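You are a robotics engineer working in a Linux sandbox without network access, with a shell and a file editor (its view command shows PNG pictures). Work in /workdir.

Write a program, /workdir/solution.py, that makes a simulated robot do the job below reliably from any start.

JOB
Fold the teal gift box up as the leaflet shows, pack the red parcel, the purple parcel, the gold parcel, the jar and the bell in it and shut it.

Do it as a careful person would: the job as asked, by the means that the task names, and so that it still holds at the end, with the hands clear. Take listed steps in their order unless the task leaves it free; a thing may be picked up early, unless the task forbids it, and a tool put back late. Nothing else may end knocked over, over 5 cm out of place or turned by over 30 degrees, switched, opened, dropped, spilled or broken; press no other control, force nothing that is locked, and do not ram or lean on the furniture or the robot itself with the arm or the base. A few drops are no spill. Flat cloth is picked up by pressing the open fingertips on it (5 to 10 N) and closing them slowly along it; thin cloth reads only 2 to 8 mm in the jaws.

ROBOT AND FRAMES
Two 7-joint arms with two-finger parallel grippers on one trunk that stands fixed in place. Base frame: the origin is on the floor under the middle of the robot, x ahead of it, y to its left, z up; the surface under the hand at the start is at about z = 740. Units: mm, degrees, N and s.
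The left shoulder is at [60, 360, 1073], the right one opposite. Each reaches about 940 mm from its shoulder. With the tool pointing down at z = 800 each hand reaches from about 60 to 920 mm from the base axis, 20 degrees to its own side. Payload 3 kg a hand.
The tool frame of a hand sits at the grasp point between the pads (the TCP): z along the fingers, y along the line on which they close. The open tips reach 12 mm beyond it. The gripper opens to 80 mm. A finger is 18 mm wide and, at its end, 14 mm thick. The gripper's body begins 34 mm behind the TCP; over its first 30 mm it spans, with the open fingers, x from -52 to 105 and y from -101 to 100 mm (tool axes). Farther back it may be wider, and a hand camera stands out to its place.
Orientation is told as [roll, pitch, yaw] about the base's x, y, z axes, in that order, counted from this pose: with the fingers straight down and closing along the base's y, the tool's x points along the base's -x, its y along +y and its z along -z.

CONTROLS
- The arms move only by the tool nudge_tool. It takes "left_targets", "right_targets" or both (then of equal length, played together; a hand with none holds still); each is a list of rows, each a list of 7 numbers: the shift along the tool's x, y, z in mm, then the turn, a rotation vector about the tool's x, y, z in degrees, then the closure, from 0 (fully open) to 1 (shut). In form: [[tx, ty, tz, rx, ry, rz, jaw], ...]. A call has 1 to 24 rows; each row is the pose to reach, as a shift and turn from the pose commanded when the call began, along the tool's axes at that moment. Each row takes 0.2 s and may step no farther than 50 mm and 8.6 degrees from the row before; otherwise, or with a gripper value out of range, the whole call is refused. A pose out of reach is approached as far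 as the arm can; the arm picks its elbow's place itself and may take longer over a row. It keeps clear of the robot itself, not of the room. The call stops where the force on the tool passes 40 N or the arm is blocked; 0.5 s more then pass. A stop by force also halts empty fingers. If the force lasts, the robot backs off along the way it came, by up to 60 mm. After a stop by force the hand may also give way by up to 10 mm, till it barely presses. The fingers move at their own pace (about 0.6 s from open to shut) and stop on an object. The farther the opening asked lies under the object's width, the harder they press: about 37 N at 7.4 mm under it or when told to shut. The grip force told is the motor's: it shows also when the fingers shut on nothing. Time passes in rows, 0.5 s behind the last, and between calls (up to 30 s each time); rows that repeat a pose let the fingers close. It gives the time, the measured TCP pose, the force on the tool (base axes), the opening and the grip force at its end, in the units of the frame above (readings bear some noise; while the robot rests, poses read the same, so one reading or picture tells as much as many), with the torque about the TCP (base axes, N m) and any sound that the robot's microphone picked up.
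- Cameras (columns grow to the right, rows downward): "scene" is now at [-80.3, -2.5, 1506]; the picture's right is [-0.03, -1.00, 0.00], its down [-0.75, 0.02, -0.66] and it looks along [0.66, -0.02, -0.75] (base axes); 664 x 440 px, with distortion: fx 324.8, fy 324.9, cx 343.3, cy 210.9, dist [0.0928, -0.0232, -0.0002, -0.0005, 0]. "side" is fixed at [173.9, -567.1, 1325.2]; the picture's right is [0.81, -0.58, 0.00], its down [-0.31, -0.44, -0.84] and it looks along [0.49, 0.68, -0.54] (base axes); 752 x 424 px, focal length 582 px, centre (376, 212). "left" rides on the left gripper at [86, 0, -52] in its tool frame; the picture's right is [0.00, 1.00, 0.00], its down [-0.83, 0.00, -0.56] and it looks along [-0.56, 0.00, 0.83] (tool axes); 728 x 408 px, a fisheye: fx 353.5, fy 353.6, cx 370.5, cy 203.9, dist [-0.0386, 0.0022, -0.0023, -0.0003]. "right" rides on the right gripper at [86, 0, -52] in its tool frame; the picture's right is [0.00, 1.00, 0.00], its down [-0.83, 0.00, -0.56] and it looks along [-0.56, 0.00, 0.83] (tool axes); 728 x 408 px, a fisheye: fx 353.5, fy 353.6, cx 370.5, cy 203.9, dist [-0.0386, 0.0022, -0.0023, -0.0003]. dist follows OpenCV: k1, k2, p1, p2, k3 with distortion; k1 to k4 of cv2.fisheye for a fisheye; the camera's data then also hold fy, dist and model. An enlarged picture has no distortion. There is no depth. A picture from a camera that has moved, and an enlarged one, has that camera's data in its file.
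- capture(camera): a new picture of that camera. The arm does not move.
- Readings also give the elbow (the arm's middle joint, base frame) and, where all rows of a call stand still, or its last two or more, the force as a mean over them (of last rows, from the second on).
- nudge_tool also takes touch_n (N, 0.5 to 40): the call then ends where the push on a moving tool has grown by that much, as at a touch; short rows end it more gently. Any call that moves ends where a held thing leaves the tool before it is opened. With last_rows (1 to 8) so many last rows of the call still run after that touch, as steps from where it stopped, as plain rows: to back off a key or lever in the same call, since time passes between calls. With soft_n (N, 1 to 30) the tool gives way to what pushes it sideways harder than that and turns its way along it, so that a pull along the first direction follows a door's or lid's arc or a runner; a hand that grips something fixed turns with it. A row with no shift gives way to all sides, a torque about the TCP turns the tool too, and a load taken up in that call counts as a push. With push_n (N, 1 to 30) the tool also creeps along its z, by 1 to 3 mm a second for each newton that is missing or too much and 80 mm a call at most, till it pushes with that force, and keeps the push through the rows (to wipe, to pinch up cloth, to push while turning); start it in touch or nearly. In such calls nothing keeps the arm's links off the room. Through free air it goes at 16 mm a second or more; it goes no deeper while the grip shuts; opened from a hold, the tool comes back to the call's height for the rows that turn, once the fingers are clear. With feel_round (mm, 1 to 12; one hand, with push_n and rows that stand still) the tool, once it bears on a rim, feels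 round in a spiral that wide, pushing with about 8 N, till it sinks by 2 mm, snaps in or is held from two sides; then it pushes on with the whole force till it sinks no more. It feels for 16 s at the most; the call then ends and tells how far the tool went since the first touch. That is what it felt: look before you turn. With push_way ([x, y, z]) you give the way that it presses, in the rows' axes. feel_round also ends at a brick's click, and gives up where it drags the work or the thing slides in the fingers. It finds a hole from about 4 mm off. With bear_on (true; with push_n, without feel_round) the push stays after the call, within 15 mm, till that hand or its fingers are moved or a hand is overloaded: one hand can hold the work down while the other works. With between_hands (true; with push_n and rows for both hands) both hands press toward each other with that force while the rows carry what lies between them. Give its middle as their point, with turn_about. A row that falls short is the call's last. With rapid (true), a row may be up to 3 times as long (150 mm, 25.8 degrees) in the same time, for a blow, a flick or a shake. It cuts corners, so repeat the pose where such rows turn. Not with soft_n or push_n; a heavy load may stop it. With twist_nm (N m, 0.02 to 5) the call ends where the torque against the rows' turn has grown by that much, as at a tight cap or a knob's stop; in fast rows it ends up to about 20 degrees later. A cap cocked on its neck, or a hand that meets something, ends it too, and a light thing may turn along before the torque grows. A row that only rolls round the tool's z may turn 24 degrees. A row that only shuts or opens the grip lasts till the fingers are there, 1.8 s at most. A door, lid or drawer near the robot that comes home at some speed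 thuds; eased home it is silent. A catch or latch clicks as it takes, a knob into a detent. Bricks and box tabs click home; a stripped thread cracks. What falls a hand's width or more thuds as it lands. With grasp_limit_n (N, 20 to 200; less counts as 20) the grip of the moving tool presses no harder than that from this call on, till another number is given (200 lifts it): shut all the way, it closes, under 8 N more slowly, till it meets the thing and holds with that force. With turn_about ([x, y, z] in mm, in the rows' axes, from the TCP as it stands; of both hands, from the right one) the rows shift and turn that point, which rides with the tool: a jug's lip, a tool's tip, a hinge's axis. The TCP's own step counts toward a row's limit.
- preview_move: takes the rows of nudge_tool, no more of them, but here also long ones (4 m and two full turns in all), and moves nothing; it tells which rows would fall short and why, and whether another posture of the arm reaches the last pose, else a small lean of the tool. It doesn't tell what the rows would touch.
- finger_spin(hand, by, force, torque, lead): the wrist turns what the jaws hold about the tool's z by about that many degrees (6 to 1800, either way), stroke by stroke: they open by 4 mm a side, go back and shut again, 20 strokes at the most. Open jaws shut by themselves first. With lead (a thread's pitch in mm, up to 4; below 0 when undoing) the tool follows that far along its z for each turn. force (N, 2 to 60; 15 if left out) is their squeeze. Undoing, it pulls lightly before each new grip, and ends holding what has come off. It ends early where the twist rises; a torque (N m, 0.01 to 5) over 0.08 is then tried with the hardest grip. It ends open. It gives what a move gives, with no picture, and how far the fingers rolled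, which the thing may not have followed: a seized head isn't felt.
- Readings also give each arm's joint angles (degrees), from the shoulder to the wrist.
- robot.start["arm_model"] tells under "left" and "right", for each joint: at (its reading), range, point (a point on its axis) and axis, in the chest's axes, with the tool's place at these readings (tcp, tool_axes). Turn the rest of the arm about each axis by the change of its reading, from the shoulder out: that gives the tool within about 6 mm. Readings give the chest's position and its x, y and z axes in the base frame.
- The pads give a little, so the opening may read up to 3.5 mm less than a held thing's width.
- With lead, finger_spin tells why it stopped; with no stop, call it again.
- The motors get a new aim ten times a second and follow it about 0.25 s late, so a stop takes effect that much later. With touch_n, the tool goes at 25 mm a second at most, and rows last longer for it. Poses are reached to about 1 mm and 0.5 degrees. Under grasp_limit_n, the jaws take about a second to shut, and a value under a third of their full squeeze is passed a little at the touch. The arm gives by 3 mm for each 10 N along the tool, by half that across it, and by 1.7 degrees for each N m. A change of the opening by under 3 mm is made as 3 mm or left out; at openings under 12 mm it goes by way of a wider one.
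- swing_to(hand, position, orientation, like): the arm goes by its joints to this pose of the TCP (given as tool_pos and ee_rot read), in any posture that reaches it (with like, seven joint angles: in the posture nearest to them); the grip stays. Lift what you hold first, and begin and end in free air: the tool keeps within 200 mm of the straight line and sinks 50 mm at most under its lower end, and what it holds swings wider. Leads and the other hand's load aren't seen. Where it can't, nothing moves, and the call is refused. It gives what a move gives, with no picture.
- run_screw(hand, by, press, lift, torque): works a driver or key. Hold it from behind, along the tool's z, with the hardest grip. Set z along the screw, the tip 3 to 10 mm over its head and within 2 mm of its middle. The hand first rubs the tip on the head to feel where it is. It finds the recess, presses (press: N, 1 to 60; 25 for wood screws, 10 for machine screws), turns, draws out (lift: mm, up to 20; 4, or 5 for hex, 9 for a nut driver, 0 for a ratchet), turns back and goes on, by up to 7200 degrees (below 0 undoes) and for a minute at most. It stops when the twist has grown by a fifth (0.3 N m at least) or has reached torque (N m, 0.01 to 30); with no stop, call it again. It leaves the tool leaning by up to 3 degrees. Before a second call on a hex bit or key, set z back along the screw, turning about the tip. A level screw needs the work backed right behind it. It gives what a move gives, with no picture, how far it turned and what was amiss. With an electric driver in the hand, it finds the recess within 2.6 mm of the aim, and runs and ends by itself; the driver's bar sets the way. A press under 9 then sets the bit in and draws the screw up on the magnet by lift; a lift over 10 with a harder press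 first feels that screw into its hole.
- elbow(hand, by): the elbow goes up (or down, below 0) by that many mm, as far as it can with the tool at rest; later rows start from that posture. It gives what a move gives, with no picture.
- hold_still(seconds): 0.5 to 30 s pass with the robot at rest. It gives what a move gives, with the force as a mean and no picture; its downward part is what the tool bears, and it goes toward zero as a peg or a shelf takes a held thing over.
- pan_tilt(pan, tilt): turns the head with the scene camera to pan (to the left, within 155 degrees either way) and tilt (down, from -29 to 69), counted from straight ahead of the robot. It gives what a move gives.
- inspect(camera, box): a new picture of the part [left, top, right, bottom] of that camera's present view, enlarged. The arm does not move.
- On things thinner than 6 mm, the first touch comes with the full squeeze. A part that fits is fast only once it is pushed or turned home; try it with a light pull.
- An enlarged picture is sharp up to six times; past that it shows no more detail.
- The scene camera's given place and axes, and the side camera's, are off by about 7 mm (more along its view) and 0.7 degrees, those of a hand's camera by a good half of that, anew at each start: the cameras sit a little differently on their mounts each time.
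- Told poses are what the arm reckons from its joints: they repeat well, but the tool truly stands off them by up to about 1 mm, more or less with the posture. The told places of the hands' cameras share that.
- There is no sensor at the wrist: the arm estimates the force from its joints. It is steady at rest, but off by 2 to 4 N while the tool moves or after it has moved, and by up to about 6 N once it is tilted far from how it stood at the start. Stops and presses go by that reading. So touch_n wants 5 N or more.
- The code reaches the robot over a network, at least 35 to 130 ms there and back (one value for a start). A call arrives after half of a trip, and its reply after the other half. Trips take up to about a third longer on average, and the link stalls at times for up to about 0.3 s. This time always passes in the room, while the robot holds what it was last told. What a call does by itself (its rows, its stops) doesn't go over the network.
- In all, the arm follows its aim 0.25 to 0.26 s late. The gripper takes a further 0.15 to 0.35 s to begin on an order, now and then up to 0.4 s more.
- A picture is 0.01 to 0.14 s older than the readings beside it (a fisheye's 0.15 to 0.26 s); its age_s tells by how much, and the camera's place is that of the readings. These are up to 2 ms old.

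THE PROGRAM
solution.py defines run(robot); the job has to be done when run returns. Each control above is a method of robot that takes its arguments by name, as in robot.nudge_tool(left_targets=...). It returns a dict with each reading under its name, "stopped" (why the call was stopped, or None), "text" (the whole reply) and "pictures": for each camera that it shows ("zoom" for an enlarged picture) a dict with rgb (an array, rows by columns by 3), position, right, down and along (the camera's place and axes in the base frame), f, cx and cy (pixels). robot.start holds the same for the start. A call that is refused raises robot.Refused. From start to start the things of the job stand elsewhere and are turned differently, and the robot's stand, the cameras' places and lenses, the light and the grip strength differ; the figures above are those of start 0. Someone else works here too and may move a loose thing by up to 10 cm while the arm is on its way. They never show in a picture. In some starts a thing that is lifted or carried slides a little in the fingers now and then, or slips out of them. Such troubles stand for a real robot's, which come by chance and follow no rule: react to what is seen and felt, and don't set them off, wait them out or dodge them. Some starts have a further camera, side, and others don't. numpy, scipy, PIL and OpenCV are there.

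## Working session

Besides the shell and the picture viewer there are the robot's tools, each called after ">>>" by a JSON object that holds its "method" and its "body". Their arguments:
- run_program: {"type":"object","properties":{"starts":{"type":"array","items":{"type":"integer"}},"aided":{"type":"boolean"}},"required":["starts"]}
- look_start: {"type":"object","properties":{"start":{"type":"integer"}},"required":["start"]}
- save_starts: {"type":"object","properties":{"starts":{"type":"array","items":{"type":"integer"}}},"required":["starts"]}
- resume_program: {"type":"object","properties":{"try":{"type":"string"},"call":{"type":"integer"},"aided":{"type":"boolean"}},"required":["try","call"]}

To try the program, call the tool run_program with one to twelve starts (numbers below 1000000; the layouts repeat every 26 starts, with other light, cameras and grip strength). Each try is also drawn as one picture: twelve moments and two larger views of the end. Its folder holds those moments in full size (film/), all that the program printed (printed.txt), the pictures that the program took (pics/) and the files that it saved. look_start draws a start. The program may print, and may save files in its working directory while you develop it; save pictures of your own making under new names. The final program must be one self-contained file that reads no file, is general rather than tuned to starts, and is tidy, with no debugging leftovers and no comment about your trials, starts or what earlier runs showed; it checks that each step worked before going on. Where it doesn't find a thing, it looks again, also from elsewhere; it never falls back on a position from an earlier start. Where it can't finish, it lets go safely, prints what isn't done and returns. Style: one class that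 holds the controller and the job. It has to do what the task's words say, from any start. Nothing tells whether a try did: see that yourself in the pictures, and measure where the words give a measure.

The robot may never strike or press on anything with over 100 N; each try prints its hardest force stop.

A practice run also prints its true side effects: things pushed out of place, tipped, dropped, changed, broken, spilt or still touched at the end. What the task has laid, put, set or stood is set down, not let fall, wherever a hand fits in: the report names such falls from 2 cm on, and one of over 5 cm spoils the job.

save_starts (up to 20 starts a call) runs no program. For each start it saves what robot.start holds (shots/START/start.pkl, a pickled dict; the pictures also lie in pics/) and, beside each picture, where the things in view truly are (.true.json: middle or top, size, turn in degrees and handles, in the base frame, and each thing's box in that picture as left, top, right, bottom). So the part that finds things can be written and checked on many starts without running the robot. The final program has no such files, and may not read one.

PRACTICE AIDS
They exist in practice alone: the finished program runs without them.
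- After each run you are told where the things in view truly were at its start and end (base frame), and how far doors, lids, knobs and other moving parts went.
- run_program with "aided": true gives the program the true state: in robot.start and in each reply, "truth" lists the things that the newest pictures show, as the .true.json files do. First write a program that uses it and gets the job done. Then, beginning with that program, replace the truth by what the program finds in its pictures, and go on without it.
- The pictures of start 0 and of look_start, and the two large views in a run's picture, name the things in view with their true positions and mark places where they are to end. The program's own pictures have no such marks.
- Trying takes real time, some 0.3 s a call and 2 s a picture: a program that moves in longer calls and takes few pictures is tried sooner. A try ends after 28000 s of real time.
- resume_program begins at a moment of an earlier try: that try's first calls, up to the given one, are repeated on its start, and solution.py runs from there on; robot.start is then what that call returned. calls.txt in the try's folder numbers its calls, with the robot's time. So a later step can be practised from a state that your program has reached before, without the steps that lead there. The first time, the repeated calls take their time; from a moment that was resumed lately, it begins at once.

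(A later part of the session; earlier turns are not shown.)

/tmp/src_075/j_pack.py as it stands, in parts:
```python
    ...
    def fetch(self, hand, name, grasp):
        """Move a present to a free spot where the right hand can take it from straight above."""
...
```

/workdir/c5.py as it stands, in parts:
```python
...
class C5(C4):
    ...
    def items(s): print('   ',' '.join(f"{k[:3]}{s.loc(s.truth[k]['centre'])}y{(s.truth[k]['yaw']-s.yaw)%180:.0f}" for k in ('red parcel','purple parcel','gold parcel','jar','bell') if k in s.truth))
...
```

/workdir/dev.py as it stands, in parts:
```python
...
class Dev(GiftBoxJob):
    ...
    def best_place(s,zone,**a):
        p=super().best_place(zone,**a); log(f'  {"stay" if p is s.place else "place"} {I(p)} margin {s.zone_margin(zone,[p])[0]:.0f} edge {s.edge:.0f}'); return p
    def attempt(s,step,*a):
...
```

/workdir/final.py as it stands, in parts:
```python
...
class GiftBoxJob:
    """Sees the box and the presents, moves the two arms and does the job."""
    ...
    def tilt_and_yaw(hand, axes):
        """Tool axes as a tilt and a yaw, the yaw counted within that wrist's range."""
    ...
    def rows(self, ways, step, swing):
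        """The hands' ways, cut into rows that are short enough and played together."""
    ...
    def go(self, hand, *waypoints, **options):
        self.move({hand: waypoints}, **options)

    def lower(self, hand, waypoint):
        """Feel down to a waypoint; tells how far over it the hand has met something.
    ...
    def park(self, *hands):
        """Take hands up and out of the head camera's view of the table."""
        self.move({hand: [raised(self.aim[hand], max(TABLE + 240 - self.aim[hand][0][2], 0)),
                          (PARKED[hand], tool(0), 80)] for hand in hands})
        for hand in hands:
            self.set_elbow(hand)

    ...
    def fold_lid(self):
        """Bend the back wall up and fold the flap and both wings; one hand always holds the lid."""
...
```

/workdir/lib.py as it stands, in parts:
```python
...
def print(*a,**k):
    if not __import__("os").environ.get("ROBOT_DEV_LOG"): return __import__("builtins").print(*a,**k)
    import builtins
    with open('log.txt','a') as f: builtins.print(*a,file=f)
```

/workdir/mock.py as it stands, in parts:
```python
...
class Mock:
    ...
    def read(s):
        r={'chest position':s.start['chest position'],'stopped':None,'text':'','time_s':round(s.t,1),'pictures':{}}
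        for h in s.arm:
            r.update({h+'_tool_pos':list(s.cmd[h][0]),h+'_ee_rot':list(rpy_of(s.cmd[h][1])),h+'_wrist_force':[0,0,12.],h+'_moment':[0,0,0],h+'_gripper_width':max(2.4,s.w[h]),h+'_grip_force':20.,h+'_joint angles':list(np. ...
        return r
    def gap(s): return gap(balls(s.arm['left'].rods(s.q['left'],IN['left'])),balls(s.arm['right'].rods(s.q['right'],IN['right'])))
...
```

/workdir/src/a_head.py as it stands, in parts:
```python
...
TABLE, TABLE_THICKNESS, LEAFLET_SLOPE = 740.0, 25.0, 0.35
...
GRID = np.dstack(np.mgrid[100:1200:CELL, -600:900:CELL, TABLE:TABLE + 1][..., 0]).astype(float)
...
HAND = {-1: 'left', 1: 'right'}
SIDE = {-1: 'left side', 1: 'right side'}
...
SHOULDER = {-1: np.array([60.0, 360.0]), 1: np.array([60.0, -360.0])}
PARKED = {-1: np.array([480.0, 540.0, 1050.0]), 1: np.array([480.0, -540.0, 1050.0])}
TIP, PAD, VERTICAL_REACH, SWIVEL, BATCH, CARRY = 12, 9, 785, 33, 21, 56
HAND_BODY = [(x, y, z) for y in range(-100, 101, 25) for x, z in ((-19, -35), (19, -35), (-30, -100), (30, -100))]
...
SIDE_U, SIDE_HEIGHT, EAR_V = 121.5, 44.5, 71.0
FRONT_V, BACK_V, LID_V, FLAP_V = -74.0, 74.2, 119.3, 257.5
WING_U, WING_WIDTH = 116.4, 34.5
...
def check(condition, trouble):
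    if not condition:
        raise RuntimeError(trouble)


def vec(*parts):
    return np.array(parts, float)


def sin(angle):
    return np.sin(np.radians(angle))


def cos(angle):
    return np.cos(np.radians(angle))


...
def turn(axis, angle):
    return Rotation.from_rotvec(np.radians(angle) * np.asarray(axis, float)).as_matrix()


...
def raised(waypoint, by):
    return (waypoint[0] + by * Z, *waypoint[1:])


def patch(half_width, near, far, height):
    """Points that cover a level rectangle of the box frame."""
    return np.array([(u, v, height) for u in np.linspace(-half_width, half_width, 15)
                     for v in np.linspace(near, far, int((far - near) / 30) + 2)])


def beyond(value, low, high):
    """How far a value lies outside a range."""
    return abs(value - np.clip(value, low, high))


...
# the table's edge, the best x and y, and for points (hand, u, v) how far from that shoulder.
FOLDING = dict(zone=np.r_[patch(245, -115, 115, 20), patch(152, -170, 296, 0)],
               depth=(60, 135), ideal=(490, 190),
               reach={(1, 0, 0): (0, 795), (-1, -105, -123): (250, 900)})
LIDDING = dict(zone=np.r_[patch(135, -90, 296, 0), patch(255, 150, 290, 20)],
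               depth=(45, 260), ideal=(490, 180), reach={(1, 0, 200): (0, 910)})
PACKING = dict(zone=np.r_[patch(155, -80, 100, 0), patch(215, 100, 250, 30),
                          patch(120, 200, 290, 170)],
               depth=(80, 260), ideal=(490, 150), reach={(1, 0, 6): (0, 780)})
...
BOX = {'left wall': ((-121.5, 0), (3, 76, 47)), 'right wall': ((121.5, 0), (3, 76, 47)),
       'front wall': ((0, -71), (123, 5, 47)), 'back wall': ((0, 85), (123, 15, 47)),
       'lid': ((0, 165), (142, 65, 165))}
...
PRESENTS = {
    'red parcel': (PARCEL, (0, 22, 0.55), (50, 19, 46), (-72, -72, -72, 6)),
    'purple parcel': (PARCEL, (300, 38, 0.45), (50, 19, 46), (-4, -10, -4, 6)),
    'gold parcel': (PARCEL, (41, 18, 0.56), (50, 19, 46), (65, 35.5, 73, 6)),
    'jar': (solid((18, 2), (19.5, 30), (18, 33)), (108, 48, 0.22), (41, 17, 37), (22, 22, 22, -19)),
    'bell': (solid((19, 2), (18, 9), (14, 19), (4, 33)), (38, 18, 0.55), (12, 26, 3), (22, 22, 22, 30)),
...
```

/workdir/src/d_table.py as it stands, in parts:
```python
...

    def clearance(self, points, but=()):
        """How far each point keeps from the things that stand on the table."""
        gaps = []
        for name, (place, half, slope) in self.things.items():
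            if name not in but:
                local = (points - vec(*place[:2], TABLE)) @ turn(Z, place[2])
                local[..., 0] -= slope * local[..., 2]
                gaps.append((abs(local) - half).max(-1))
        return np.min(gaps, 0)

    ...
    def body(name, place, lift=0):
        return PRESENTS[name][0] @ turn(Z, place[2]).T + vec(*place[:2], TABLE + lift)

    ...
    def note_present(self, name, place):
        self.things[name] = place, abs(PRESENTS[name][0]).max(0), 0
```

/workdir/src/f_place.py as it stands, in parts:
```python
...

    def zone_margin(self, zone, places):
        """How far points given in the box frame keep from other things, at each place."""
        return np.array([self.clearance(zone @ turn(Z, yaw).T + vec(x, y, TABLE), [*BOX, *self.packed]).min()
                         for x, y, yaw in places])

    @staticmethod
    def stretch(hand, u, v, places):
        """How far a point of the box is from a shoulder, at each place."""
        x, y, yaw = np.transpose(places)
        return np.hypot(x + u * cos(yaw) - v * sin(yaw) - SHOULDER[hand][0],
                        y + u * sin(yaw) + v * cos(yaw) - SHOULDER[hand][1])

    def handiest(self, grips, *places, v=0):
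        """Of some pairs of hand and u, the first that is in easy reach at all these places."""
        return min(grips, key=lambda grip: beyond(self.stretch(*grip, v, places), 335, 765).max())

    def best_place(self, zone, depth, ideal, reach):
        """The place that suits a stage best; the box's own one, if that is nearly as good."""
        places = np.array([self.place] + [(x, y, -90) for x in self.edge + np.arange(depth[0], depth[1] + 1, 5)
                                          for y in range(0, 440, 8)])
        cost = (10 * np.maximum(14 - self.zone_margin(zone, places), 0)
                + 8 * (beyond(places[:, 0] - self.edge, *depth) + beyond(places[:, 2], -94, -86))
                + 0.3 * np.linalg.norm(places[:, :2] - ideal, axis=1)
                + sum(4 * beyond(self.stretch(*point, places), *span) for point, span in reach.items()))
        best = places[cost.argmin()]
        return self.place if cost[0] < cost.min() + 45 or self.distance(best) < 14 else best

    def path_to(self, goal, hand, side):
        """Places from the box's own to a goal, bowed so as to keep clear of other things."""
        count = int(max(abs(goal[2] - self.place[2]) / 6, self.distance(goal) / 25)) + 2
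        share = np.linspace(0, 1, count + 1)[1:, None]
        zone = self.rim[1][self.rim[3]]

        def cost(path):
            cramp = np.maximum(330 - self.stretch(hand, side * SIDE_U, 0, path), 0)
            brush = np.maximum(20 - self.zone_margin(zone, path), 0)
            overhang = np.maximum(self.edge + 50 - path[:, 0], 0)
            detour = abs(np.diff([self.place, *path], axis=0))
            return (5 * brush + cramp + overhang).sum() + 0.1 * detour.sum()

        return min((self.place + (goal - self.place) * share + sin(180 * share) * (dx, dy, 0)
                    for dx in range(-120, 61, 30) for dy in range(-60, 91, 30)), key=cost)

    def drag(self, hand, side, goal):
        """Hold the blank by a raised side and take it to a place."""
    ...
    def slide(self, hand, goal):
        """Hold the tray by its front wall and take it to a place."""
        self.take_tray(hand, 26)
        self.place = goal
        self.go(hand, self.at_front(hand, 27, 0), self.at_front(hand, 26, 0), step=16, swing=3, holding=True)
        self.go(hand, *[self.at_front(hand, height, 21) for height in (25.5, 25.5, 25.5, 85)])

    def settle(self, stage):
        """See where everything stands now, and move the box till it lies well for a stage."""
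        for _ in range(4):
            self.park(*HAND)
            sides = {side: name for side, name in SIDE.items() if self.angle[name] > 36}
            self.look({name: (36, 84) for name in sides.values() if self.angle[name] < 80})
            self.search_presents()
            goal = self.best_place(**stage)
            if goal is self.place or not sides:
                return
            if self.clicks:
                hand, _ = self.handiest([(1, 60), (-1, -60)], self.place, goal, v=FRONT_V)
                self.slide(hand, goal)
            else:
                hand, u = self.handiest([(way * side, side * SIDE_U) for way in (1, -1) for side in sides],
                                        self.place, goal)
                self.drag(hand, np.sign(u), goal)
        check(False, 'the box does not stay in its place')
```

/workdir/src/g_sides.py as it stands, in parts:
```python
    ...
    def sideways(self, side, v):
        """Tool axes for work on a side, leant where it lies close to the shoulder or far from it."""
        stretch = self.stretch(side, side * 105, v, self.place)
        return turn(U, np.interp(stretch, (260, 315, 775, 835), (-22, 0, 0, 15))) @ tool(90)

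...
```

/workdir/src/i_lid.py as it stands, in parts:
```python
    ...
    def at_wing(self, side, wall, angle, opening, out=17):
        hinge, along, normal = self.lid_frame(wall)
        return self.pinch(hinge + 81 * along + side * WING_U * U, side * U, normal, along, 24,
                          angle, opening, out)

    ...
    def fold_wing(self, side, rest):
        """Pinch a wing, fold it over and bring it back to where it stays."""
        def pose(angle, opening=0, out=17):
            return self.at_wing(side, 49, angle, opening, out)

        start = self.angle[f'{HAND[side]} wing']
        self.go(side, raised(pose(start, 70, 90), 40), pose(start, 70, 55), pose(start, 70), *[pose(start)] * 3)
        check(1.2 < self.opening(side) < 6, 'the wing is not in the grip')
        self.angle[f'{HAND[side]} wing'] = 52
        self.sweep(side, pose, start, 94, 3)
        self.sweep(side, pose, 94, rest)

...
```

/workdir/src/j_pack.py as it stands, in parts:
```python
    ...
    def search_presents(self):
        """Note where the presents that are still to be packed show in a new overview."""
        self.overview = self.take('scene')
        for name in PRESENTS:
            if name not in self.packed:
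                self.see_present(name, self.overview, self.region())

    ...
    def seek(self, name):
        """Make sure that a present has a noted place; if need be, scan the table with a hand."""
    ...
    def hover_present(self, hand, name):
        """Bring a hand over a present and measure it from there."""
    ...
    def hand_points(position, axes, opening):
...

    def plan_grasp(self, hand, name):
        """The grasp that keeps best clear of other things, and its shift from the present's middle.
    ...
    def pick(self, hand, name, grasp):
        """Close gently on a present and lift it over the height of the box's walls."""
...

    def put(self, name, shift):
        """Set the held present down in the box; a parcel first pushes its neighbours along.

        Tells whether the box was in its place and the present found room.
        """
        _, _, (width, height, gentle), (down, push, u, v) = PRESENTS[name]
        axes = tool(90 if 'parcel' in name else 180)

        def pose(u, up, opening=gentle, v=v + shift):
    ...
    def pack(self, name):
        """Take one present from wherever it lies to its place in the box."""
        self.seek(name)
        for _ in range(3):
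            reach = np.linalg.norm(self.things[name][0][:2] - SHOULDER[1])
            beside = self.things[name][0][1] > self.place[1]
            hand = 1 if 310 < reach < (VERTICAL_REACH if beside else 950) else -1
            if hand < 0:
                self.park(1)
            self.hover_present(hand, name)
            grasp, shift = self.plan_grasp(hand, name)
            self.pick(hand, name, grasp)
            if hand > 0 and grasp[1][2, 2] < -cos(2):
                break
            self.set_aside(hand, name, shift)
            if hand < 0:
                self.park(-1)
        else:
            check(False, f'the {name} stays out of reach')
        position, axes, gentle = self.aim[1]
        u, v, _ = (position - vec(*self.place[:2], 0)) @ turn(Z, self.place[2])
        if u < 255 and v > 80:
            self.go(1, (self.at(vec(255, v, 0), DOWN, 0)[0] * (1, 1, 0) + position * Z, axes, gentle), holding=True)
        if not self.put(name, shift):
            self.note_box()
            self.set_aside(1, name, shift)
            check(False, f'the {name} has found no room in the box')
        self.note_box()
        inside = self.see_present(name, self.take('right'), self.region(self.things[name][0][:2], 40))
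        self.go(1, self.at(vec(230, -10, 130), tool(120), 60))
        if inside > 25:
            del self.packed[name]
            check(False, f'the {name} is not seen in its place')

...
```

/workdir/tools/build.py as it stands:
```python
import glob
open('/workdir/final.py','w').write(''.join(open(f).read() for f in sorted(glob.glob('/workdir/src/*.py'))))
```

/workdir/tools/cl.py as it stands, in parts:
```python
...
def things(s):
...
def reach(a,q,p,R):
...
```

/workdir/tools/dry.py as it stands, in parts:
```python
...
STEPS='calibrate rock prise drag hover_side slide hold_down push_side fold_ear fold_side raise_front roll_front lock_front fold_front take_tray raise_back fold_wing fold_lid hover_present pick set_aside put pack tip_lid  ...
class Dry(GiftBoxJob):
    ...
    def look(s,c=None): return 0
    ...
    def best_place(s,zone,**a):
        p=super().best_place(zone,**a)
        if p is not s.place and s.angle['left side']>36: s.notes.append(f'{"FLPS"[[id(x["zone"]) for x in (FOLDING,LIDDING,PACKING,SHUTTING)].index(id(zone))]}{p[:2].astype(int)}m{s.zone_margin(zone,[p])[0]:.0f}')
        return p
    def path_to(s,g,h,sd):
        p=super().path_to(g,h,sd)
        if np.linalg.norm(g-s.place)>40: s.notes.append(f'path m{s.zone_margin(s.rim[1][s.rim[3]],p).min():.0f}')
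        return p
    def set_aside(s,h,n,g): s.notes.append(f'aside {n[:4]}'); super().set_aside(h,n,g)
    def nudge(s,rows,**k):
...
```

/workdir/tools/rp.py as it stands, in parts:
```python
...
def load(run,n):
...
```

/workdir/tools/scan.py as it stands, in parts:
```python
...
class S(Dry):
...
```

View /workdir/view/rp.png

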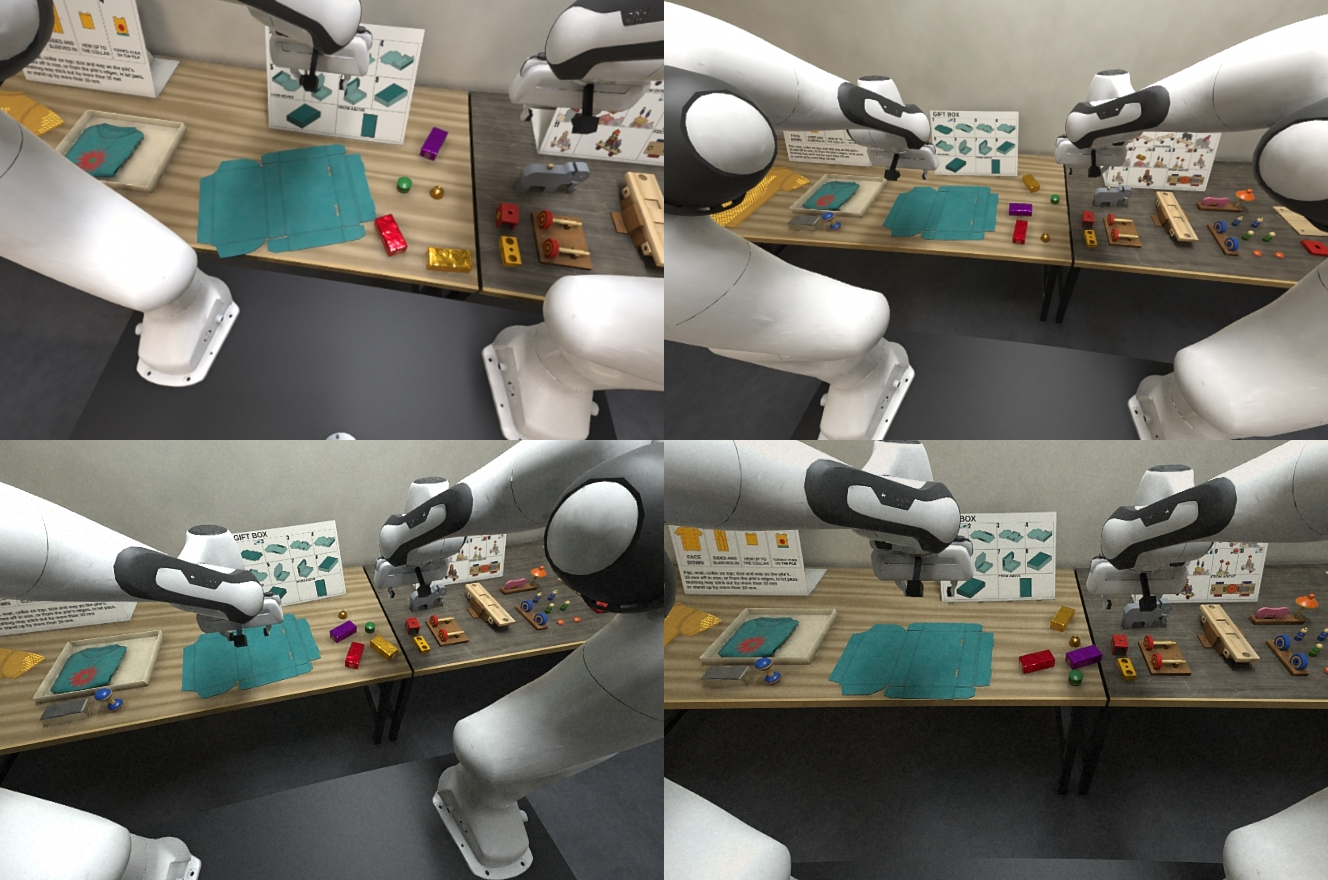

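```bash
cd /workdir && cat tools/scan.py; export OMP_NUM_THREADS=1 OPENBLAS_NUM_THREADS=1; python tools/scan.py fold "(335,)" "(-40,0,40,80,120,160)"; python tools/scan.py lid "(335,)" "(0,40,80,120,160,200)";  python tools/scan.py shut "(345,385)" "(0,60,120,180)"
```

```text
"""scan.py stage xs ys : kinematic margins of a stage over box places"""
import sys; sys.path.insert(0,'/workdir/tools')
from dry import *
class S(Dry):
    def __init__(s,place):
        super().__init__(0); s.place=vec(*place,-90)[:3]; s.edge=place[0]-90; s.things={'x':(vec(0,0,0),vec(1,1,1),0)}
    def settle(s,stage): s.park(-1,1)
    def views(s): return []
    def nudge(s,rows,**k):
        f=sys._getframe(1)
        while f.f_code.co_name not in STEPS: f=f.f_back
        s.robot.tag=f.f_code.co_name+(str(f.f_locals.get('side','')) if 'side' in f.f_locals else ''); GiftBoxJob.nudge(s,rows,**k)
def summary(j):
    by=collections.defaultdict(list); out=[]
    for l in j.robot.log: by[l[0]].append(l)
    for t,L in by.items():
        g=min(l[1] for l in L); e=max(l[2] for l in L); lim=min(l[3] for l in L); dq=max(l[4] for l in L)
        b=','.join(x for x,ok in ((f'g{g}',g>-2),(f'E{e}',e<2),(f'{lim[1]}',lim[0]>1),(f'd{dq}',dq<36)) if not ok)
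        if b: out.append(re.sub('fold_|_front|_side','',t)+':'+b)
    return ' '.join(out) or 'ok'
def fold(p):
    j=S(p); j.angle['left side']=59; j.lift_side(1); j.fold_side(1); j.fold_side(-1); j.fold_front(); return summary(j)
def lid(p):
    j=S(p); j.fold_lid(); return summary(j)
def shut(p):
    j=S(p); j.angle.update({'back wall':40}); j.shut(); return summary(j)
if __name__=='__main__':
    from multiprocessing import Pool
    f=globals()[sys.argv[1]]; xs=eval(sys.argv[2]); ys=eval(sys.argv[3])
    with Pool(2) as p:
        for x in xs: print(x,' | '.join(f'{y}: {r}' for y,r in zip(ys,p.map(f,[(x,y) for y in ys]))),flush=True)
335 -40: ear1:rj4 push-1:d47 ear-1:lj4,d84 front:E44,rj2,d41 raise:E14,rj3,d77 roll:E22,rj3,d58 lock:rj6,d49 | 0: hover1:d39 ear1:rj4 ear-1:lj4,d48 front:E24,rj2,d42 raise:rj4 | 40: ear1:rj4 ear-1:lj4 front:E7,rj2 raise:rj7,d44 | 80: push1:d52 ear1:d56 ear-1:lj4 front:rj4 | 120: side-1:lj4 ear-1:lj4 front:rj4 | 160: side-1:lj4 ear-1:lj4,d40 front:rj4
335 0: lid:E98,lj5,d57 raise_back:rj6 | 40: lid:E100,lj5,d45 raise_back:rj6 | 80: lid:rj4,d58 wing1:d50 | 120: lid:d37 | 160: ok | 200: wing1:d39 wing-1:lj5
345 0: lid_is_shut:E3,rj2 tip_lid:E35,rj1,d86 enter_wings:rj2 tuck_flap:rj4,d55 | 60: lid_is_shut:rj4 tip_lid:rj4,d45 | 120: tip_lid:rj4 | 180: ok
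385 0: lid_is_shut:rj4 tip_lid:E5,rj4,d46 tuck_flap:rj4 | 60: tip_lid:rj4,d46 | 120: ok | 180: ok
```

```bash
cd /workdir && python - <<'EOF'
def sub(f,a,b,n=1):
    s=open(f).read(); assert s.count(a)>=1,(f,a); open(f,'w').write(s.replace(a,b) if n==0 else s.replace(a,b,n))
def between(f,a,b,new):
    s=open(f).read(); i=s.index(a); k=s.index(b,i) if b else len(s); open(f,'w').write(s[:i]+new+s[k:])
between('src/d_table.py',"    def clearance(","    @staticmethod\n    def likeness",'''    def gap(self, name, points):
        """How far each point keeps from a thing that stands on the table."""
        place, half, slope = self.things[name]
        local = (points - vec(*place[:2], TABLE)) @ turn(Z, place[2])
        local[..., 0] -= slope * local[..., 2]
        return (abs(local) - half).max(-1)

    def clearance(self, points, but=()):
        return np.min([self.gap(name, points) for name in self.things if name not in but], 0)

''')
f='src/f_place.py'
between(f,"    def zone_margin(","    @staticmethod\n    def stretch",'''    @staticmethod
    def laid_at(zone, places):
        """Points of the box frame as they lie in the room, at each place."""
        return np.array([zone @ turn(Z, yaw).T + vec(x, y, TABLE) for x, y, yaw in places])

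    def crowding(self, zone, places, margin=14):
        """How far each other thing comes within a margin of a zone of the box, at each place."""
        points = self.laid_at(zone, places)
        return {name: np.maximum(margin - self.gap(name, points).min(1), 0)
                for name in self.things if name not in [*BOX, *self.packed]}

''')
between(f,"        places = np.array([self.place] +","        best = places",'''        xs = self.edge + np.arange(depth[0], depth[1] + 1, 5)
        places = np.array([self.place] + [(x, y, -90) for x in xs for y in range(0, 440, 8)])
        cost = (8 * (beyond(places[:, 0] - self.edge, *depth) + beyond(places[:, 2], -94, -86))
                + 0.3 * np.linalg.norm(places[:, :2] - ideal, axis=1))
        for point, span in reach.items():
            cost += 4 * beyond(self.stretch(*point, places), *span)
        for name, crowding in self.crowding(zone, places).items():
            cost += 10 * np.minimum(crowding, IN_THE_WAY if name in PRESENTS else np.inf)
''')
sub(f,"brush = np.maximum(20 - self.zone_margin(zone, path), 0)","brush = sum(self.crowding(zone, path, 20).values())")
between(f,"    def settle(",None,'''    def settle(self, stage):
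        """See where everything stands now, and make the box lie well for a stage."""
        movable = list(PRESENTS)
        for _ in range(9):
            self.park(*HAND)
            sides = {side: name for side, name in SIDE.items() if self.angle[name] > 36}
            self.look({name: (36, 84) for name in sides.values() if self.angle[name] < 80})
            self.search_presents()
            goal = self.best_place(**stage)
            crowding = self.crowding(stage['zone'], [goal])
            name = next((name for name in movable if crowding.get(name, 0) > IN_THE_WAY), None)
            if not sides or (goal is self.place and not name):
                return
            if name:
                movable.remove(name)
                self.set_aside(name, *self.fetch(name), stage['zone'], goal)
            elif self.clicks:
                hand, _ = self.handiest([(1, 60), (-1, -60)], self.place, goal, v=FRONT_V)
                self.slide(hand, goal)
            else:
                grips = [(way * side, side * SIDE_U) for way in (1, -1) for side in sides]
                hand, u = self.handiest(grips, self.place, goal)
                self.drag(hand, np.sign(u), goal)
        check(False, 'the box does not stay in its place')
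''')
sub('src/a_head.py',"TIP, PAD, VERTICAL_REACH, SWIVEL, BATCH, CARRY = 12, 9, 785, 33, 21, 56","TIP, PAD, VERTICAL_REACH, SWIVEL, BATCH, CARRY, IN_THE_WAY = 12, 9, 785, 33, 21, 56, 13")
sub('src/a_head.py',"(-1, -105, -123): (250, 900)}","(-1, -105, -123): (200, 900),\n                      (1, 90, -150): (470, 900)}")
j='src/j_pack.py'
between(j,"    def set_aside(","    def put(",'''    def fetch(self, name):
        """Pick a present up with the hand that reaches it; tells that hand and its grip's shift."""
        self.seek(name)
        place = self.things[name][0]
        farthest = VERTICAL_REACH if place[1] > self.place[1] else 950
        hand = 1 if 310 < np.linalg.norm(place[:2] - SHOULDER[1]) < farthest else -1
        if hand < 0:
            self.park(1)
        self.hover_present(hand, name)
        grasp, shift = self.plan_grasp(hand, name)
        self.pick(hand, name, grasp)
        return hand, shift

    def set_aside(self, name, hand, shift, zone, goal):
        """Set a held present on a free spot, out of the box's way and handy for the right hand."""
        position, axes, gentle = self.aim[hand]
        width, height, _ = PRESENTS[name][2]
        yaw = self.tilt_and_yaw(hand, axes)[2]
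        offset = height * Z + shift * vec(cos(yaw), sin(yaw), 0) - TIP * axes[:, 2]
        spots = GRID[::3, ::3].reshape(-1, 3)
        right, own = (beyond(np.linalg.norm(spots[:, :2] - SHOULDER[side], axis=1), 370, 750)
                      for side in (1, hand))
        free = (own == 0) & (spots[:, 0] > self.edge + 65) & (spots[:, 1] > self.table_end + 60)
        check(free.any(), f'there is no room for the {name}')
        spots, right = spots[free], right[free]
        self.note_present(name, vec(0, 0, yaw))
        taken = np.vstack([*self.laid_at(zone, [goal]),
                           *self.laid_at(BLANK, np.linspace(self.place, goal, 4))])
        outline = np.r_[self.hand_points(offset, axes, width + 16), self.body(name, (0, 0, yaw)) - TABLE * Z]
        room = np.minimum(self.gap(name, taken + TABLE * Z - spots[:, None]).min(1),
                          self.clearance(outline + spots[:, None], [name]).min(1))
        cost = 2 * right + np.linalg.norm(spots - position, axis=1) / 5 - 10 * np.minimum(room, 28)
        spot = spots[cost.argmin()]
        self.note_present(name, vec(*spot[:2], yaw))
        held = spot + offset, axes, gentle
        self.go(hand, raised(held, CARRY), raised(held, 18), step=25, holding=True)
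        self.lower(hand, held)
        loose = *self.aim[hand][:2], width + 16
        self.go(hand, loose, loose, loose, raised(loose, 90))

''')
between(j,"        self.seek(name)\n        for _ in range(3):","        else:\n            check(False, f'the {name} stays",'''        for _ in range(3):
            hand, shift = self.fetch(name)
            if hand > 0 and self.aim[1][1][2, 2] < -cos(2):
                break
            self.set_aside(name, hand, shift, PACKING['zone'], self.place)
            if hand < 0:
                self.park(-1)
''')
sub(j,"self.set_aside(1, name, shift)","self.set_aside(name, 1, shift, PACKING['zone'], self.place)")
sub('src/a_head.py',"FOLDING = dict(zone=np.r_[patch(245, -115, 115, 20), patch(152, -170, 296, 0)],","BLANK = patch(152, -170, 296, 0)\nFOLDING = dict(zone=np.r_[BLANK, patch(245, -115, 115, 20)],")
d='tools/dry.py'
sub(d,"m{s.zone_margin(zone,[p])[0]:.0f}","m{s.zm(zone,[p]):.0f}"); sub(d,"s.zone_margin(s.rim[1][s.rim[3]],p).min()","s.zm(s.rim[1][s.rim[3]],p)")
sub(d,"    def path_to(","    def zm(s,zone,places): return 99-max(c.max() for c in s.crowding(zone,places,99).values())\n    def path_to(")
sub(d,"def set_aside(s,h,n,g): s.notes.append(f'aside {n[:4]}'); super().set_aside(h,n,g)","def set_aside(s,n,h,*a): super().set_aside(n,h,*a); s.notes.append(f'{HAND[h][0]}>{n[:4]}{s.things[n][0][:2].astype(int)}'); s.target=None")
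sub('dev.py',"margin {s.zone_margin(zone,[p])[0]:.0f}","margin {99-max(c.max() for c in s.crowding(zone,[p],99).values()):.0f}")
EOF
python tools/build.py; export OMP_NUM_THREADS=1 OPENBLAS_NUM_THREADS=1; time python tools/dry.py 1 13 17 18 19 20 21 12 6 15 | sed 's/push_side.gap8.//; s/  */ /g'
```

```text
1 t675 sw33 edge 463 F[522 312]m16 path m29 F[522 312]m16 L[507 208]m-13 r>purp[628 -96] L[507 224]m14 P[542 224]m17 r>gold[700 -72] prise[red2] fold_ear[purple5]
13 t659 sw36 edge 208 F[317 240]m11 path m-4 F[317 240]m11 L[317 208]m15 l>gold[ 340 -108] settle[lj4:0] rock[red5] prise[red2] fold_side[gap-51 lj4:0] hold_down[lj4:2] push_side[gap-46 lj4:1 dq41] fold_ear[gap-50 err11 lj4:0 dq52 left-2] fold_wing[lj5:0 dq41 left-6] pick[leaflet5] tip_lid[gap3] enter_wings[lj4:0] tuck_flap[lj4:1]
17 t639 sw37 edge 463 F[523 248]m8 path m-1 F[523 248]m8 L[508 232]m14 P[543 152]m25 fold_ear[left0] fold_wing[left-19]
18 t618 sw34 edge 463 F[522 192]m11 path m10 L[507 272]m14 P[542 232]m20 fold_wing[left-19]
19 t645 sw36 edge 521 F[580 288]m15 path m28 F[580 288]m15 L[570 224]m13 P[620 200]m14 prise[bell2] fold_wing[purple-4]
20 t678 sw39 edge 562 F[622 232]m18 path m46 F[622 232]m18 L[607 152]m29 P[642 152]m24 r>gold[ 736 -120] S[632 216]m99 fold_wing[lj4:0] tuck_flap[gap3]
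21 t609 sw33 edge 455 F[514 224]m4 path m3 L[499 232]m17 P[534 184]m14 
12 t683 sw38 edge 405 F[470 320]m16 path m50 F[470 320]m16 L[450 320]m15 P[485 272]m16 r>gold[604 -36] r>jar[ 640 -108] prise[red4] 
6 t640 sw36 edge 409 F[484 240]m15 path m17 F[484 240]m15 P[524 168]m15 r>gold[ 664 -216] fold_wing[purple-4]
15 t640 sw35 edge 463 F[523 288]m20 path m15 F[523 288]m20 L[508 272]m14 P[553 232]m14 fold_wing[red-4]
real	0m54.099s
user	1m42.802s
sys	0m1.760s
```

```bash
cd /workdir && sed -i 's/(-1, -105, -123): (200, 900),/(-1, -105, -123): (225, 900),/; s/(1, 90, -150): (470, 900)/(1, 90, -150): (385, 900)/' src/a_head.py && sed -i 's/np.interp(stretch, (260, 315, 775, 835), (-22, 0, 0, 15))/np.interp(stretch, (240, 315, 775, 835), (-30, 0, 0, 15))/' src/g_sides.py && python tools/build.py; export OMP_NUM_THREADS=1 OPENBLAS_NUM_THREADS=1; python tools/scan.py fold "(325,)" "(60,80,100,120,140,160)"; python tools/scan.py lid "(320,)" "(120,140,160,180)"; cat tools/scan1.py; python tools/dry.py 13
```

```text
325 60: push1:d46 ear1:rj4,d44 ear-1:lj4 front:E4,rj2 raise:rj6 | 80: push1:d43 ear1:d59 side-1:lj4 front:rj4 | 100: push1:d42 ear1:d47 side-1:lj4 push-1:d44 ear-1:lj4 front:rj4 | 120: side-1:lj4 ear-1:lj4,d39 front:rj4 | 140: settle:lj4 side1:lj4 side-1:lj4 ear-1:lj4,d44 front:rj4 | 160: settle:lj4 side1:lj4,d39 ear1:rj7 side-1:lj4 ear-1:lj4,d41 front:rj4
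320 120: lid:rj1,d43 wing1:E123,rj1 wing-1:lj5 | 140: lid:rj1,d37 wing1:E135,rj1 wing-1:lj5 | 160: lid:E81,rj1 wing1:E147,rj1,d90 wing-1:lj5 | 180: wing-1:lj5
import sys; sys.path.insert(0,'/workdir/tools')
import scan,mock
from scan import *
pat=sys.argv[3]
old=S.nudge
def nudge(s,rows,**k):
    f=sys._getframe(1)
    while f.f_code.co_name not in STEPS: f=f.f_back
    s.robot.tag=f.f_code.co_name+(str(f.f_locals.get('side','')) if 'side' in f.f_locals else ''); GiftBoxJob.nudge(s,rows,**k); l=s.robot.log[-1]
    if re.search(pat,l[0]): print(f.f_lineno,l,*[f"{HAND[h][0]}{((s.aim[h][0]-vec(*s.place[:2],740))@turn(Z,s.place[2])).astype(int)}{np.degrees(s.robot.q[HAND[h]]).astype(int)}" for h in rows],mock.closest(s.robot) if l[1]<10 else "")
S.nudge=nudge
getattr(scan,sys.argv[1])(eval(sys.argv[2]))
13 t683 sw40 edge 208 F[302 112]m-15 r>red [ 748 -204] F[302 112]m14 path m20 F[302 112]m14 L[317 208]m15 l>gold[ 340 -108] settle[lj4:0] pick[leaflet5] fold_side[lj4:0 dq41] push_side[gap3 lj4:2 dq42] fold_ear[lj4:1 dq37 jar3] fold_front[rj4:0] fold_wing[lj5:0 dq41 left-6] tip_lid[gap3] enter_wings[lj4:0] tuck_flap[lj4:1]
```

```bash
cd /workdir && python - <<'EOF'
import json,glob
for n in (17,18,13):
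    T={t['name']:t for f in glob.glob(f'/workdir/shots/{n}/pics/*.true.json') for t in json.load(open(f))['things']}
    print(n,[(k,t.get('centre'),t.get('size'),t.get('yaw')) for k,t in T.items() if 'gift box' not in k and t.get('centre',[0,0])[1]>300])
EOF
cat > /tmp/i.py <<'EOF'
import sys; sys.path.insert(0,'/workdir/tools')
from scan import *
j=S((490,200)); out=[]
def nudge(s,rows,**k):
    f=sys._getframe(1)
    while f.f_code.co_name not in STEPS: f=f.f_back
    for h,row in rows.items():
        P=np.vstack([(s.hand_points(*w)-vec(*s.place[:2],740))@turn(Z,s.place[2]) for w in row]); P=P[P[:,2]<62]
        if len(P) and abs(P[:,0]).max()>200: 
            Q=P[abs(P[:,0])>200]; print(f.f_code.co_name,f.f_lineno,h,'u',Q[:,0].min().round(),Q[:,0].max().round(),'v',Q[:,1].min().round(),Q[:,1].max().round(),'z',Q[:,2].min().round(), 'u at z<45',abs(P[P[:,2]<45,0]).max().round())
    GiftBoxJob.nudge(s,rows,**k)
S.nudge=nudge
j.fold_lid()
EOF
python /tmp/i.py
```

```text
17 []
18 []
13 []
fold_wing 1185 1 u 207.0 317.0 v 95.0 256.0 z 29.0 u at z<45 299.0
fold_wing 1188 1 u 201.0 262.0 v 85.0 231.0 z 38.0 u at z<45 228.0
fold_wing 1185 -1 u -317.0 -207.0 v 95.0 256.0 z 29.0 u at z<45 299.0
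fold_wing 1188 -1 u -262.0 -201.0 v 85.0 231.0 z 38.0 u at z<45 228.0
```

```bash
cd /workdir && python - <<'EOF'
def sub(f,a,b,n=1):
    s=open(f).read(); assert s.count(a)>=1,(f,a); open(f,'w').write(s.replace(a,b) if n==0 else s.replace(a,b,n))
f='src/i_lid.py'
sub(f,"hinge + 81 * along + side * WING_U * U, side * U, normal, along, 24,","hinge + 93 * along + side * WING_U * U, side * U, normal, along, 22,")
sub(f,"self.go(side, raised(pose(start, 70, 90), 40), pose(start, 70, 55), pose(start, 70), *[pose(start)] * 3)",
"self.go(side, raised(pose(start, 70, 80), 55), raised(pose(start, 70, 48), 18),\n                raised(pose(start, 70), 6), pose(start, 70), *[pose(start)] * 3)")
sub('src/a_head.py',"patch(255, 150, 290, 20)]","patch(250, 100, 290, 36)]")
EOF
python tools/build.py; export OMP_NUM_THREADS=1 OPENBLAS_NUM_THREADS=1; python /tmp/i.py; time python tools/dry.py | sed 's/push_side.gap8.//; s/  */ /g; s/ t6.. sw.. edge/ e/; s/F\[[^]]*\]m[0-9-]* path/path/'
```

```text
fold_wing 1185 1 u 215.0 259.0 v 101.0 250.0 z 36.0 u at z<45 224.0
fold_wing 1189 1 u 207.0 260.0 v 103.0 225.0 z 45.0 u at z<45 225.0
fold_wing 1185 -1 u -259.0 -215.0 v 101.0 250.0 z 36.0 u at z<45 224.0
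fold_wing 1189 -1 u -260.0 -207.0 v 103.0 225.0 z 45.0 u at z<45 225.0
0 e 409 path m22 F[484 208]m15 P[489 184]m19 prise[red4] 
1 e 463 path m29 F[522 312]m16 L[522 264]m3 P[542 224]m-3 r>purp[676 -72] P[542 224]m17 r>gold[700 -72] prise[red2] fold_ear[purple5]
2 t594 sw31 edge 360 path m20 F[489 208]m17 prise[red2] 
3 e 315 path m17 F[449 248]m18 push_side[gap7]
4 e 405 path m41 F[470 320]m18 L[450 336]m13 P[485 304]m15 
5 e 410 path m20 F[489 256]m16 prise[bell2] 
6 e 409 path m17 F[484 240]m15 P[524 168]m15 r>gold[ 664 -216] 
7 e 517 path m28 F[577 200]m18 P[597 152]m39 r>gold[ 784 -168] prise[jar5] 
8 e 463 path m21 F[523 224]m17 P[543 152]m17 r>bell[ 784 -168] 
9 e 422 path m15 F[491 248]m17 L[521 176]m15 settle[dq34] prise[red4] 
10 e 409 path m23 F[489 192]m17 L[489 208]m16 
11 e 459 path m24 F[518 224]m14 L[503 232]m15 P[538 200]m17 r>gold[652 -96] 
12 e 405 path m50 F[470 320]m16 L[450 320]m17 P[485 272]m16 r>gold[604 -36] r>jar[ 640 -108] prise[red4] 
13 e 208 F[302 112]m-15 r>red [ 748 -204] path m20 F[302 112]m14 L[317 216]m18 l>gold[ 340 -108] settle[lj4:0] pick[leaflet5] fold_side[lj4:0 dq41] push_side[gap3 lj4:2 dq42] fold_ear[lj4:1 dq37 jar3] fold_front[rj4:0] fold_lid[dq36] fold_wing[lj5:0 dq43 left4] tip_lid[gap-5] enter_wings[lj4:0] tuck_flap[lj4:1]
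14 e 405 path m25 F[490 192]m16 
15 e 463 path m15 F[523 288]m20 P[553 232]m14 raise_back[lj7:2]
16 e 364 path m16 F[474 272]m15 
17 e 463 path m-1 F[523 248]m8 L[508 232]m15 P[543 152]m25 fold_ear[left0] fold_wing[left4]
18 e 463 path m10 L[507 264]m16 P[542 232]m20 fold_wing[left4]
19 e 521 path m28 F[580 288]m15 L[565 216]m3 P[620 200]m14 prise[bell2] fold_wing[purple3]
20 e 562 path m46 F[622 232]m18 L[632 128]m15 P[642 152]m24 r>gold[ 736 -120] S[632 216]m99 raise_back[err12 lj4:0] fold_wing[err13 lj4:0] tuck_flap[gap3]
21 e 455 path m3 L[499 224]m14 P[534 184]m14 
22 t577 sw31 edge 409 path m27 
23 e 414 path m49 F[488 224]m21 P[493 192]m20 
24 e 405 path m20 F[490 192]m16 L[490 240]m17 fold_ear[purple4]
25 e 360 path m25 F[470 320]m15 P[510 216]m18 
real	2m15.584s
user	4m18.994s
sys	0m4.079s
```

```bash
cd /workdir && sed -i 's/patch(250, 100, 290, 36)/patch(245, 100, 290, 30)/' src/a_head.py && python tools/build.py; export OMP_NUM_THREADS=1 OPENBLAS_NUM_THREADS=1; python tools/scan.py lid "(570,590,607)" "(100,130,160,190,220,250)"; python tools/scan1.py lid "(607,160)" "wing|lid|back" | cut -c1-150
```

```text
570 100: ok | 130: ok | 160: ok | 190: ok | 220: ok | 250: wing-1:lj4
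590 100: ok | 130: ok | 160: ok | 190: ok | 220: wing-1:E5,lj4 | 250: wing1:E7,rj4 wing-1:E14,lj4
607 100: ok | 130: ok | 160: wing-1:lj4 | 190: wing1:E4,rj4 wing-1:E9,lj4 | 220: raise_back:lj4 wing1:E11,rj4 wing-1:E17,lj4 | 250: raise_back:E6,lj4 wing1:E20,rj4 wing-1:E26,lj4
1198 ('fold_lid', 504, 0, (38, 'lj4'), 10) l[-250   43  252][-15  12  10 114  -2  53  57] 
1155 ('raise_back', 210, 0, (20, 'rj6'), 9) r[  61 -194   42][110  55 -47 132  13 -13 -22] 
1156 ('raise_back', 231, 0, (4, 'lj7'), 11) l[-89  83 262][-18  44  17  76  43  99 106] 
1164 ('raise_back', 178, 0, (12, 'lj7'), 9) r[ 61 -70  22][ 39  44   4 103   6  26 -53] l[-89 172 186][-13  61  17  54  38  90  93] 
1168 ('raise_back', 128, 0, (34, 'lj7'), 17) l[-89  59 210][-23  25  23 112  55  59  49] 
1169 ('raise_back', 136, 0, (13, 'lj4'), 24) l[-89 181 180][-12  69  18  42  37  96  99] 
1203 ('fold_lid', 116, 0, (27, 'lj4'), 14) l[-89 143 164][-42  50  47 106  92  41 -52] 
1204 ('fold_lid', 121, 0, (51, 'lj2'), 11) l[-89 155 180][-28  40  33 100  60  42  22] 
1205 ('fold_lid', 162, 0, (52, 'lj2'), 9) l[-89 185 164][-22  47  27  88  51  49  38] 
1206 ('fold_lid', 163, 0, (51, 'rj4'), 5) r[223  -2 181][ 24  18   4 123  23  23 -52] 
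1185 ('fold_wing1', 212, 0, (5, 'rj4'), 15) r[144 167 109][  6  83  23  33  51  77 -69] 
1189 ('fold_wing1', 84, 0, (25, 'rj4'), 20) r[114 146 127][ 62  61 -41  76  26  33  27] 
1190 ('fold_wing1', 96, 0, (41, 'rj2'), 13) r[133 150 123][ 23  49   7  84  51  19 -41] 
1210 ('fold_lid', 156, 0, (52, 'lj2'), 5) l[-229  150  262][-16  31  18  86 -10  64 -26] 
1185 ('fold_wing-1', 215, 1, (0, 'lj4'), 15) l[-144  167  109][-22  80  29  40  35  97 -76] 
1189 ('fold_wing-1', 77, 0, (30, 'lj2'), 19) l[-114  146  127][ 33  38 -25 110  25   9  -4] 
1190 ('fold_wing-1', 83, 0, (41, 'lj6'), 10) l[-122  146  127][  4  34   4 110  34   9 -32] 
1214 ('fold_lid', 104, 0, (42, 'lj6'), 7) l[-249  100  282][  0  19  -4  99   1  61 -75] 
1216 ('fold_lid', 261, 0, (47, 'rj2'), 7) r[165 129 148][ 21  41   7  92  51  23 -40] 
1218 ('fold_lid', 224, 0, (58, 'rj6'), 8) r[150 -40 182][ 49  24 -13 109   7  47 -18] 
```

```bash
cd /workdir && python - <<'EOF'
def sub(f,a,b,n=1):
    s=open(f).read(); assert s.count(a)>=1,(f,a); open(f,'w').write(s.replace(a,b) if n==0 else s.replace(a,b,n))
sub('src/a_head.py',"depth=(45, 260), ideal=(490, 180), reach={(1, 0, 200): (0, 910)})","depth=(45, 260), ideal=(490, 180),\n               reach={(1, 0, 200): (0, 910), (-1, -400, 200): (0, 762)})")
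EOF
python tools/build.py; export OMP_NUM_THREADS=1 OPENBLAS_NUM_THREADS=1; python tools/dry.py 1 19 20 7 13 15 | sed 's/push_side.gap8.//; s/  */ /g; s/ t6.. sw.. edge/ e/; s/F\[[^]]*\]m[0-9-]* path/path/'; cat solution.py
```

```text
1 e 463 path m29 F[522 312]m16 L[522 256]m-3 r>purp[676 -72] L[522 256]m15 P[542 224]m17 r>gold[700 -72] prise[red2] fold_ear[purple5]
19 e 521 path m28 F[580 288]m15 L[565 208]m-3 r>purp[ 688 -120] L[565 208]m14 P[600 200]m18 prise[bell2] 
20 e 562 path m46 F[622 232]m18 L[627 136]m14 P[642 152]m24 r>gold[ 736 -120] S[632 216]m99 raise_back[err8 lj4:0] fold_wing[err11 lj4:0] tuck_flap[gap3]
7 e 517 path m28 F[577 200]m18 P[597 152]m39 r>gold[ 784 -168] prise[jar5] 
13 e 208 F[302 112]m-15 r>red [ 748 -204] path m20 F[302 112]m14 L[317 208]m18 l>gold[ 340 -108] settle[lj4:0] pick[leaflet5] fold_side[lj4:0 dq41] push_side[gap3 lj4:2 dq42] fold_ear[lj4:1 dq37 jar3] fold_front[rj4:0] fold_lid[dq33] fold_wing[lj5:0 dq43 left4] tip_lid[gap3] enter_wings[lj4:0] tuck_flap[lj4:1]
15 e 463 path m15 F[523 288]m20 P[553 232]m14 raise_back[lj7:2]
import sys; sys.path.insert(0,'/workdir')
from dev import *
def run(robot): start(robot)
```

```bash
cd /workdir && sed -i 's/cost += 4 \* beyond(self.stretch/cost += 8 * beyond(self.stretch/' src/f_place.py && python tools/build.py; export OMP_NUM_THREADS=1 OPENBLAS_NUM_THREADS=1; python tools/dry.py 1 19 20 7 13 15 12 4 | sed 's/push_side.gap8.//; s/  */ /g; s/ t6.. sw.. edge/ e/'
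```

```text
1 e 463 F[522 256]m-11 r>red [640 -96] F[522 256]m18 path m17 F[522 256]m18 L[507 192]m-19 r>purp[544 -48] L[507 192]m17 P[542 176]m18 r>gold[652 -96] pick[lid-17] set_aside[lid-18] fold_ear[purple2]
19 e 521 F[580 192]m-13 r>purp[ 688 -120] F[580 192]m-7 r>bell[ 676 -216] F[580 192]m16 path m44 F[580 192]m16 L[565 208]m14 P[600 184]m17 prise[red2] 
20 t715 sw39 edge 562 F[622 192]m-13 r>red [ 760 -120] F[622 192]m22 path m54 F[622 192]m22 L[607 112]m-3 r>red [ 640 -108] L[607 112]m13 P[642 152]m43 r>gold[ 736 -120] S[632 216]m99 tuck_flap[gap3]
7 e 517 F[577 200]m18 path m28 F[577 200]m18 P[597 152]m39 r>gold[ 784 -168] prise[jar5] 
13 e 208 F[312 104]m-20 r>red [ 748 -204] F[312 104]m8 path m12 F[312 104]m8 L[317 208]m18 l>gold[ 340 -108] settle[lj4:0] pick[leaflet5] fold_side[lj4:0 dq35] push_side[gap4 lj4:1 dq43] fold_ear[lj4:0 dq38 jar-7] fold_front[rj4:0] fold_lid[dq33] fold_wing[lj5:0 dq43 left4] tip_lid[gap3] enter_wings[lj4:0] tuck_flap[lj4:1]
15 e 463 F[533 280]m13 path m15 F[533 280]m13 L[508 280]m13 P[553 232]m14 
12 e 405 F[470 320]m16 path m50 F[470 320]m16 L[450 312]m16 P[485 272]m16 r>gold[604 -36] r>jar[ 640 -108] prise[red4] 
4 e 405 F[470 320]m18 path m41 F[470 320]m18 L[450 336]m18 P[555 232]m4 
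```

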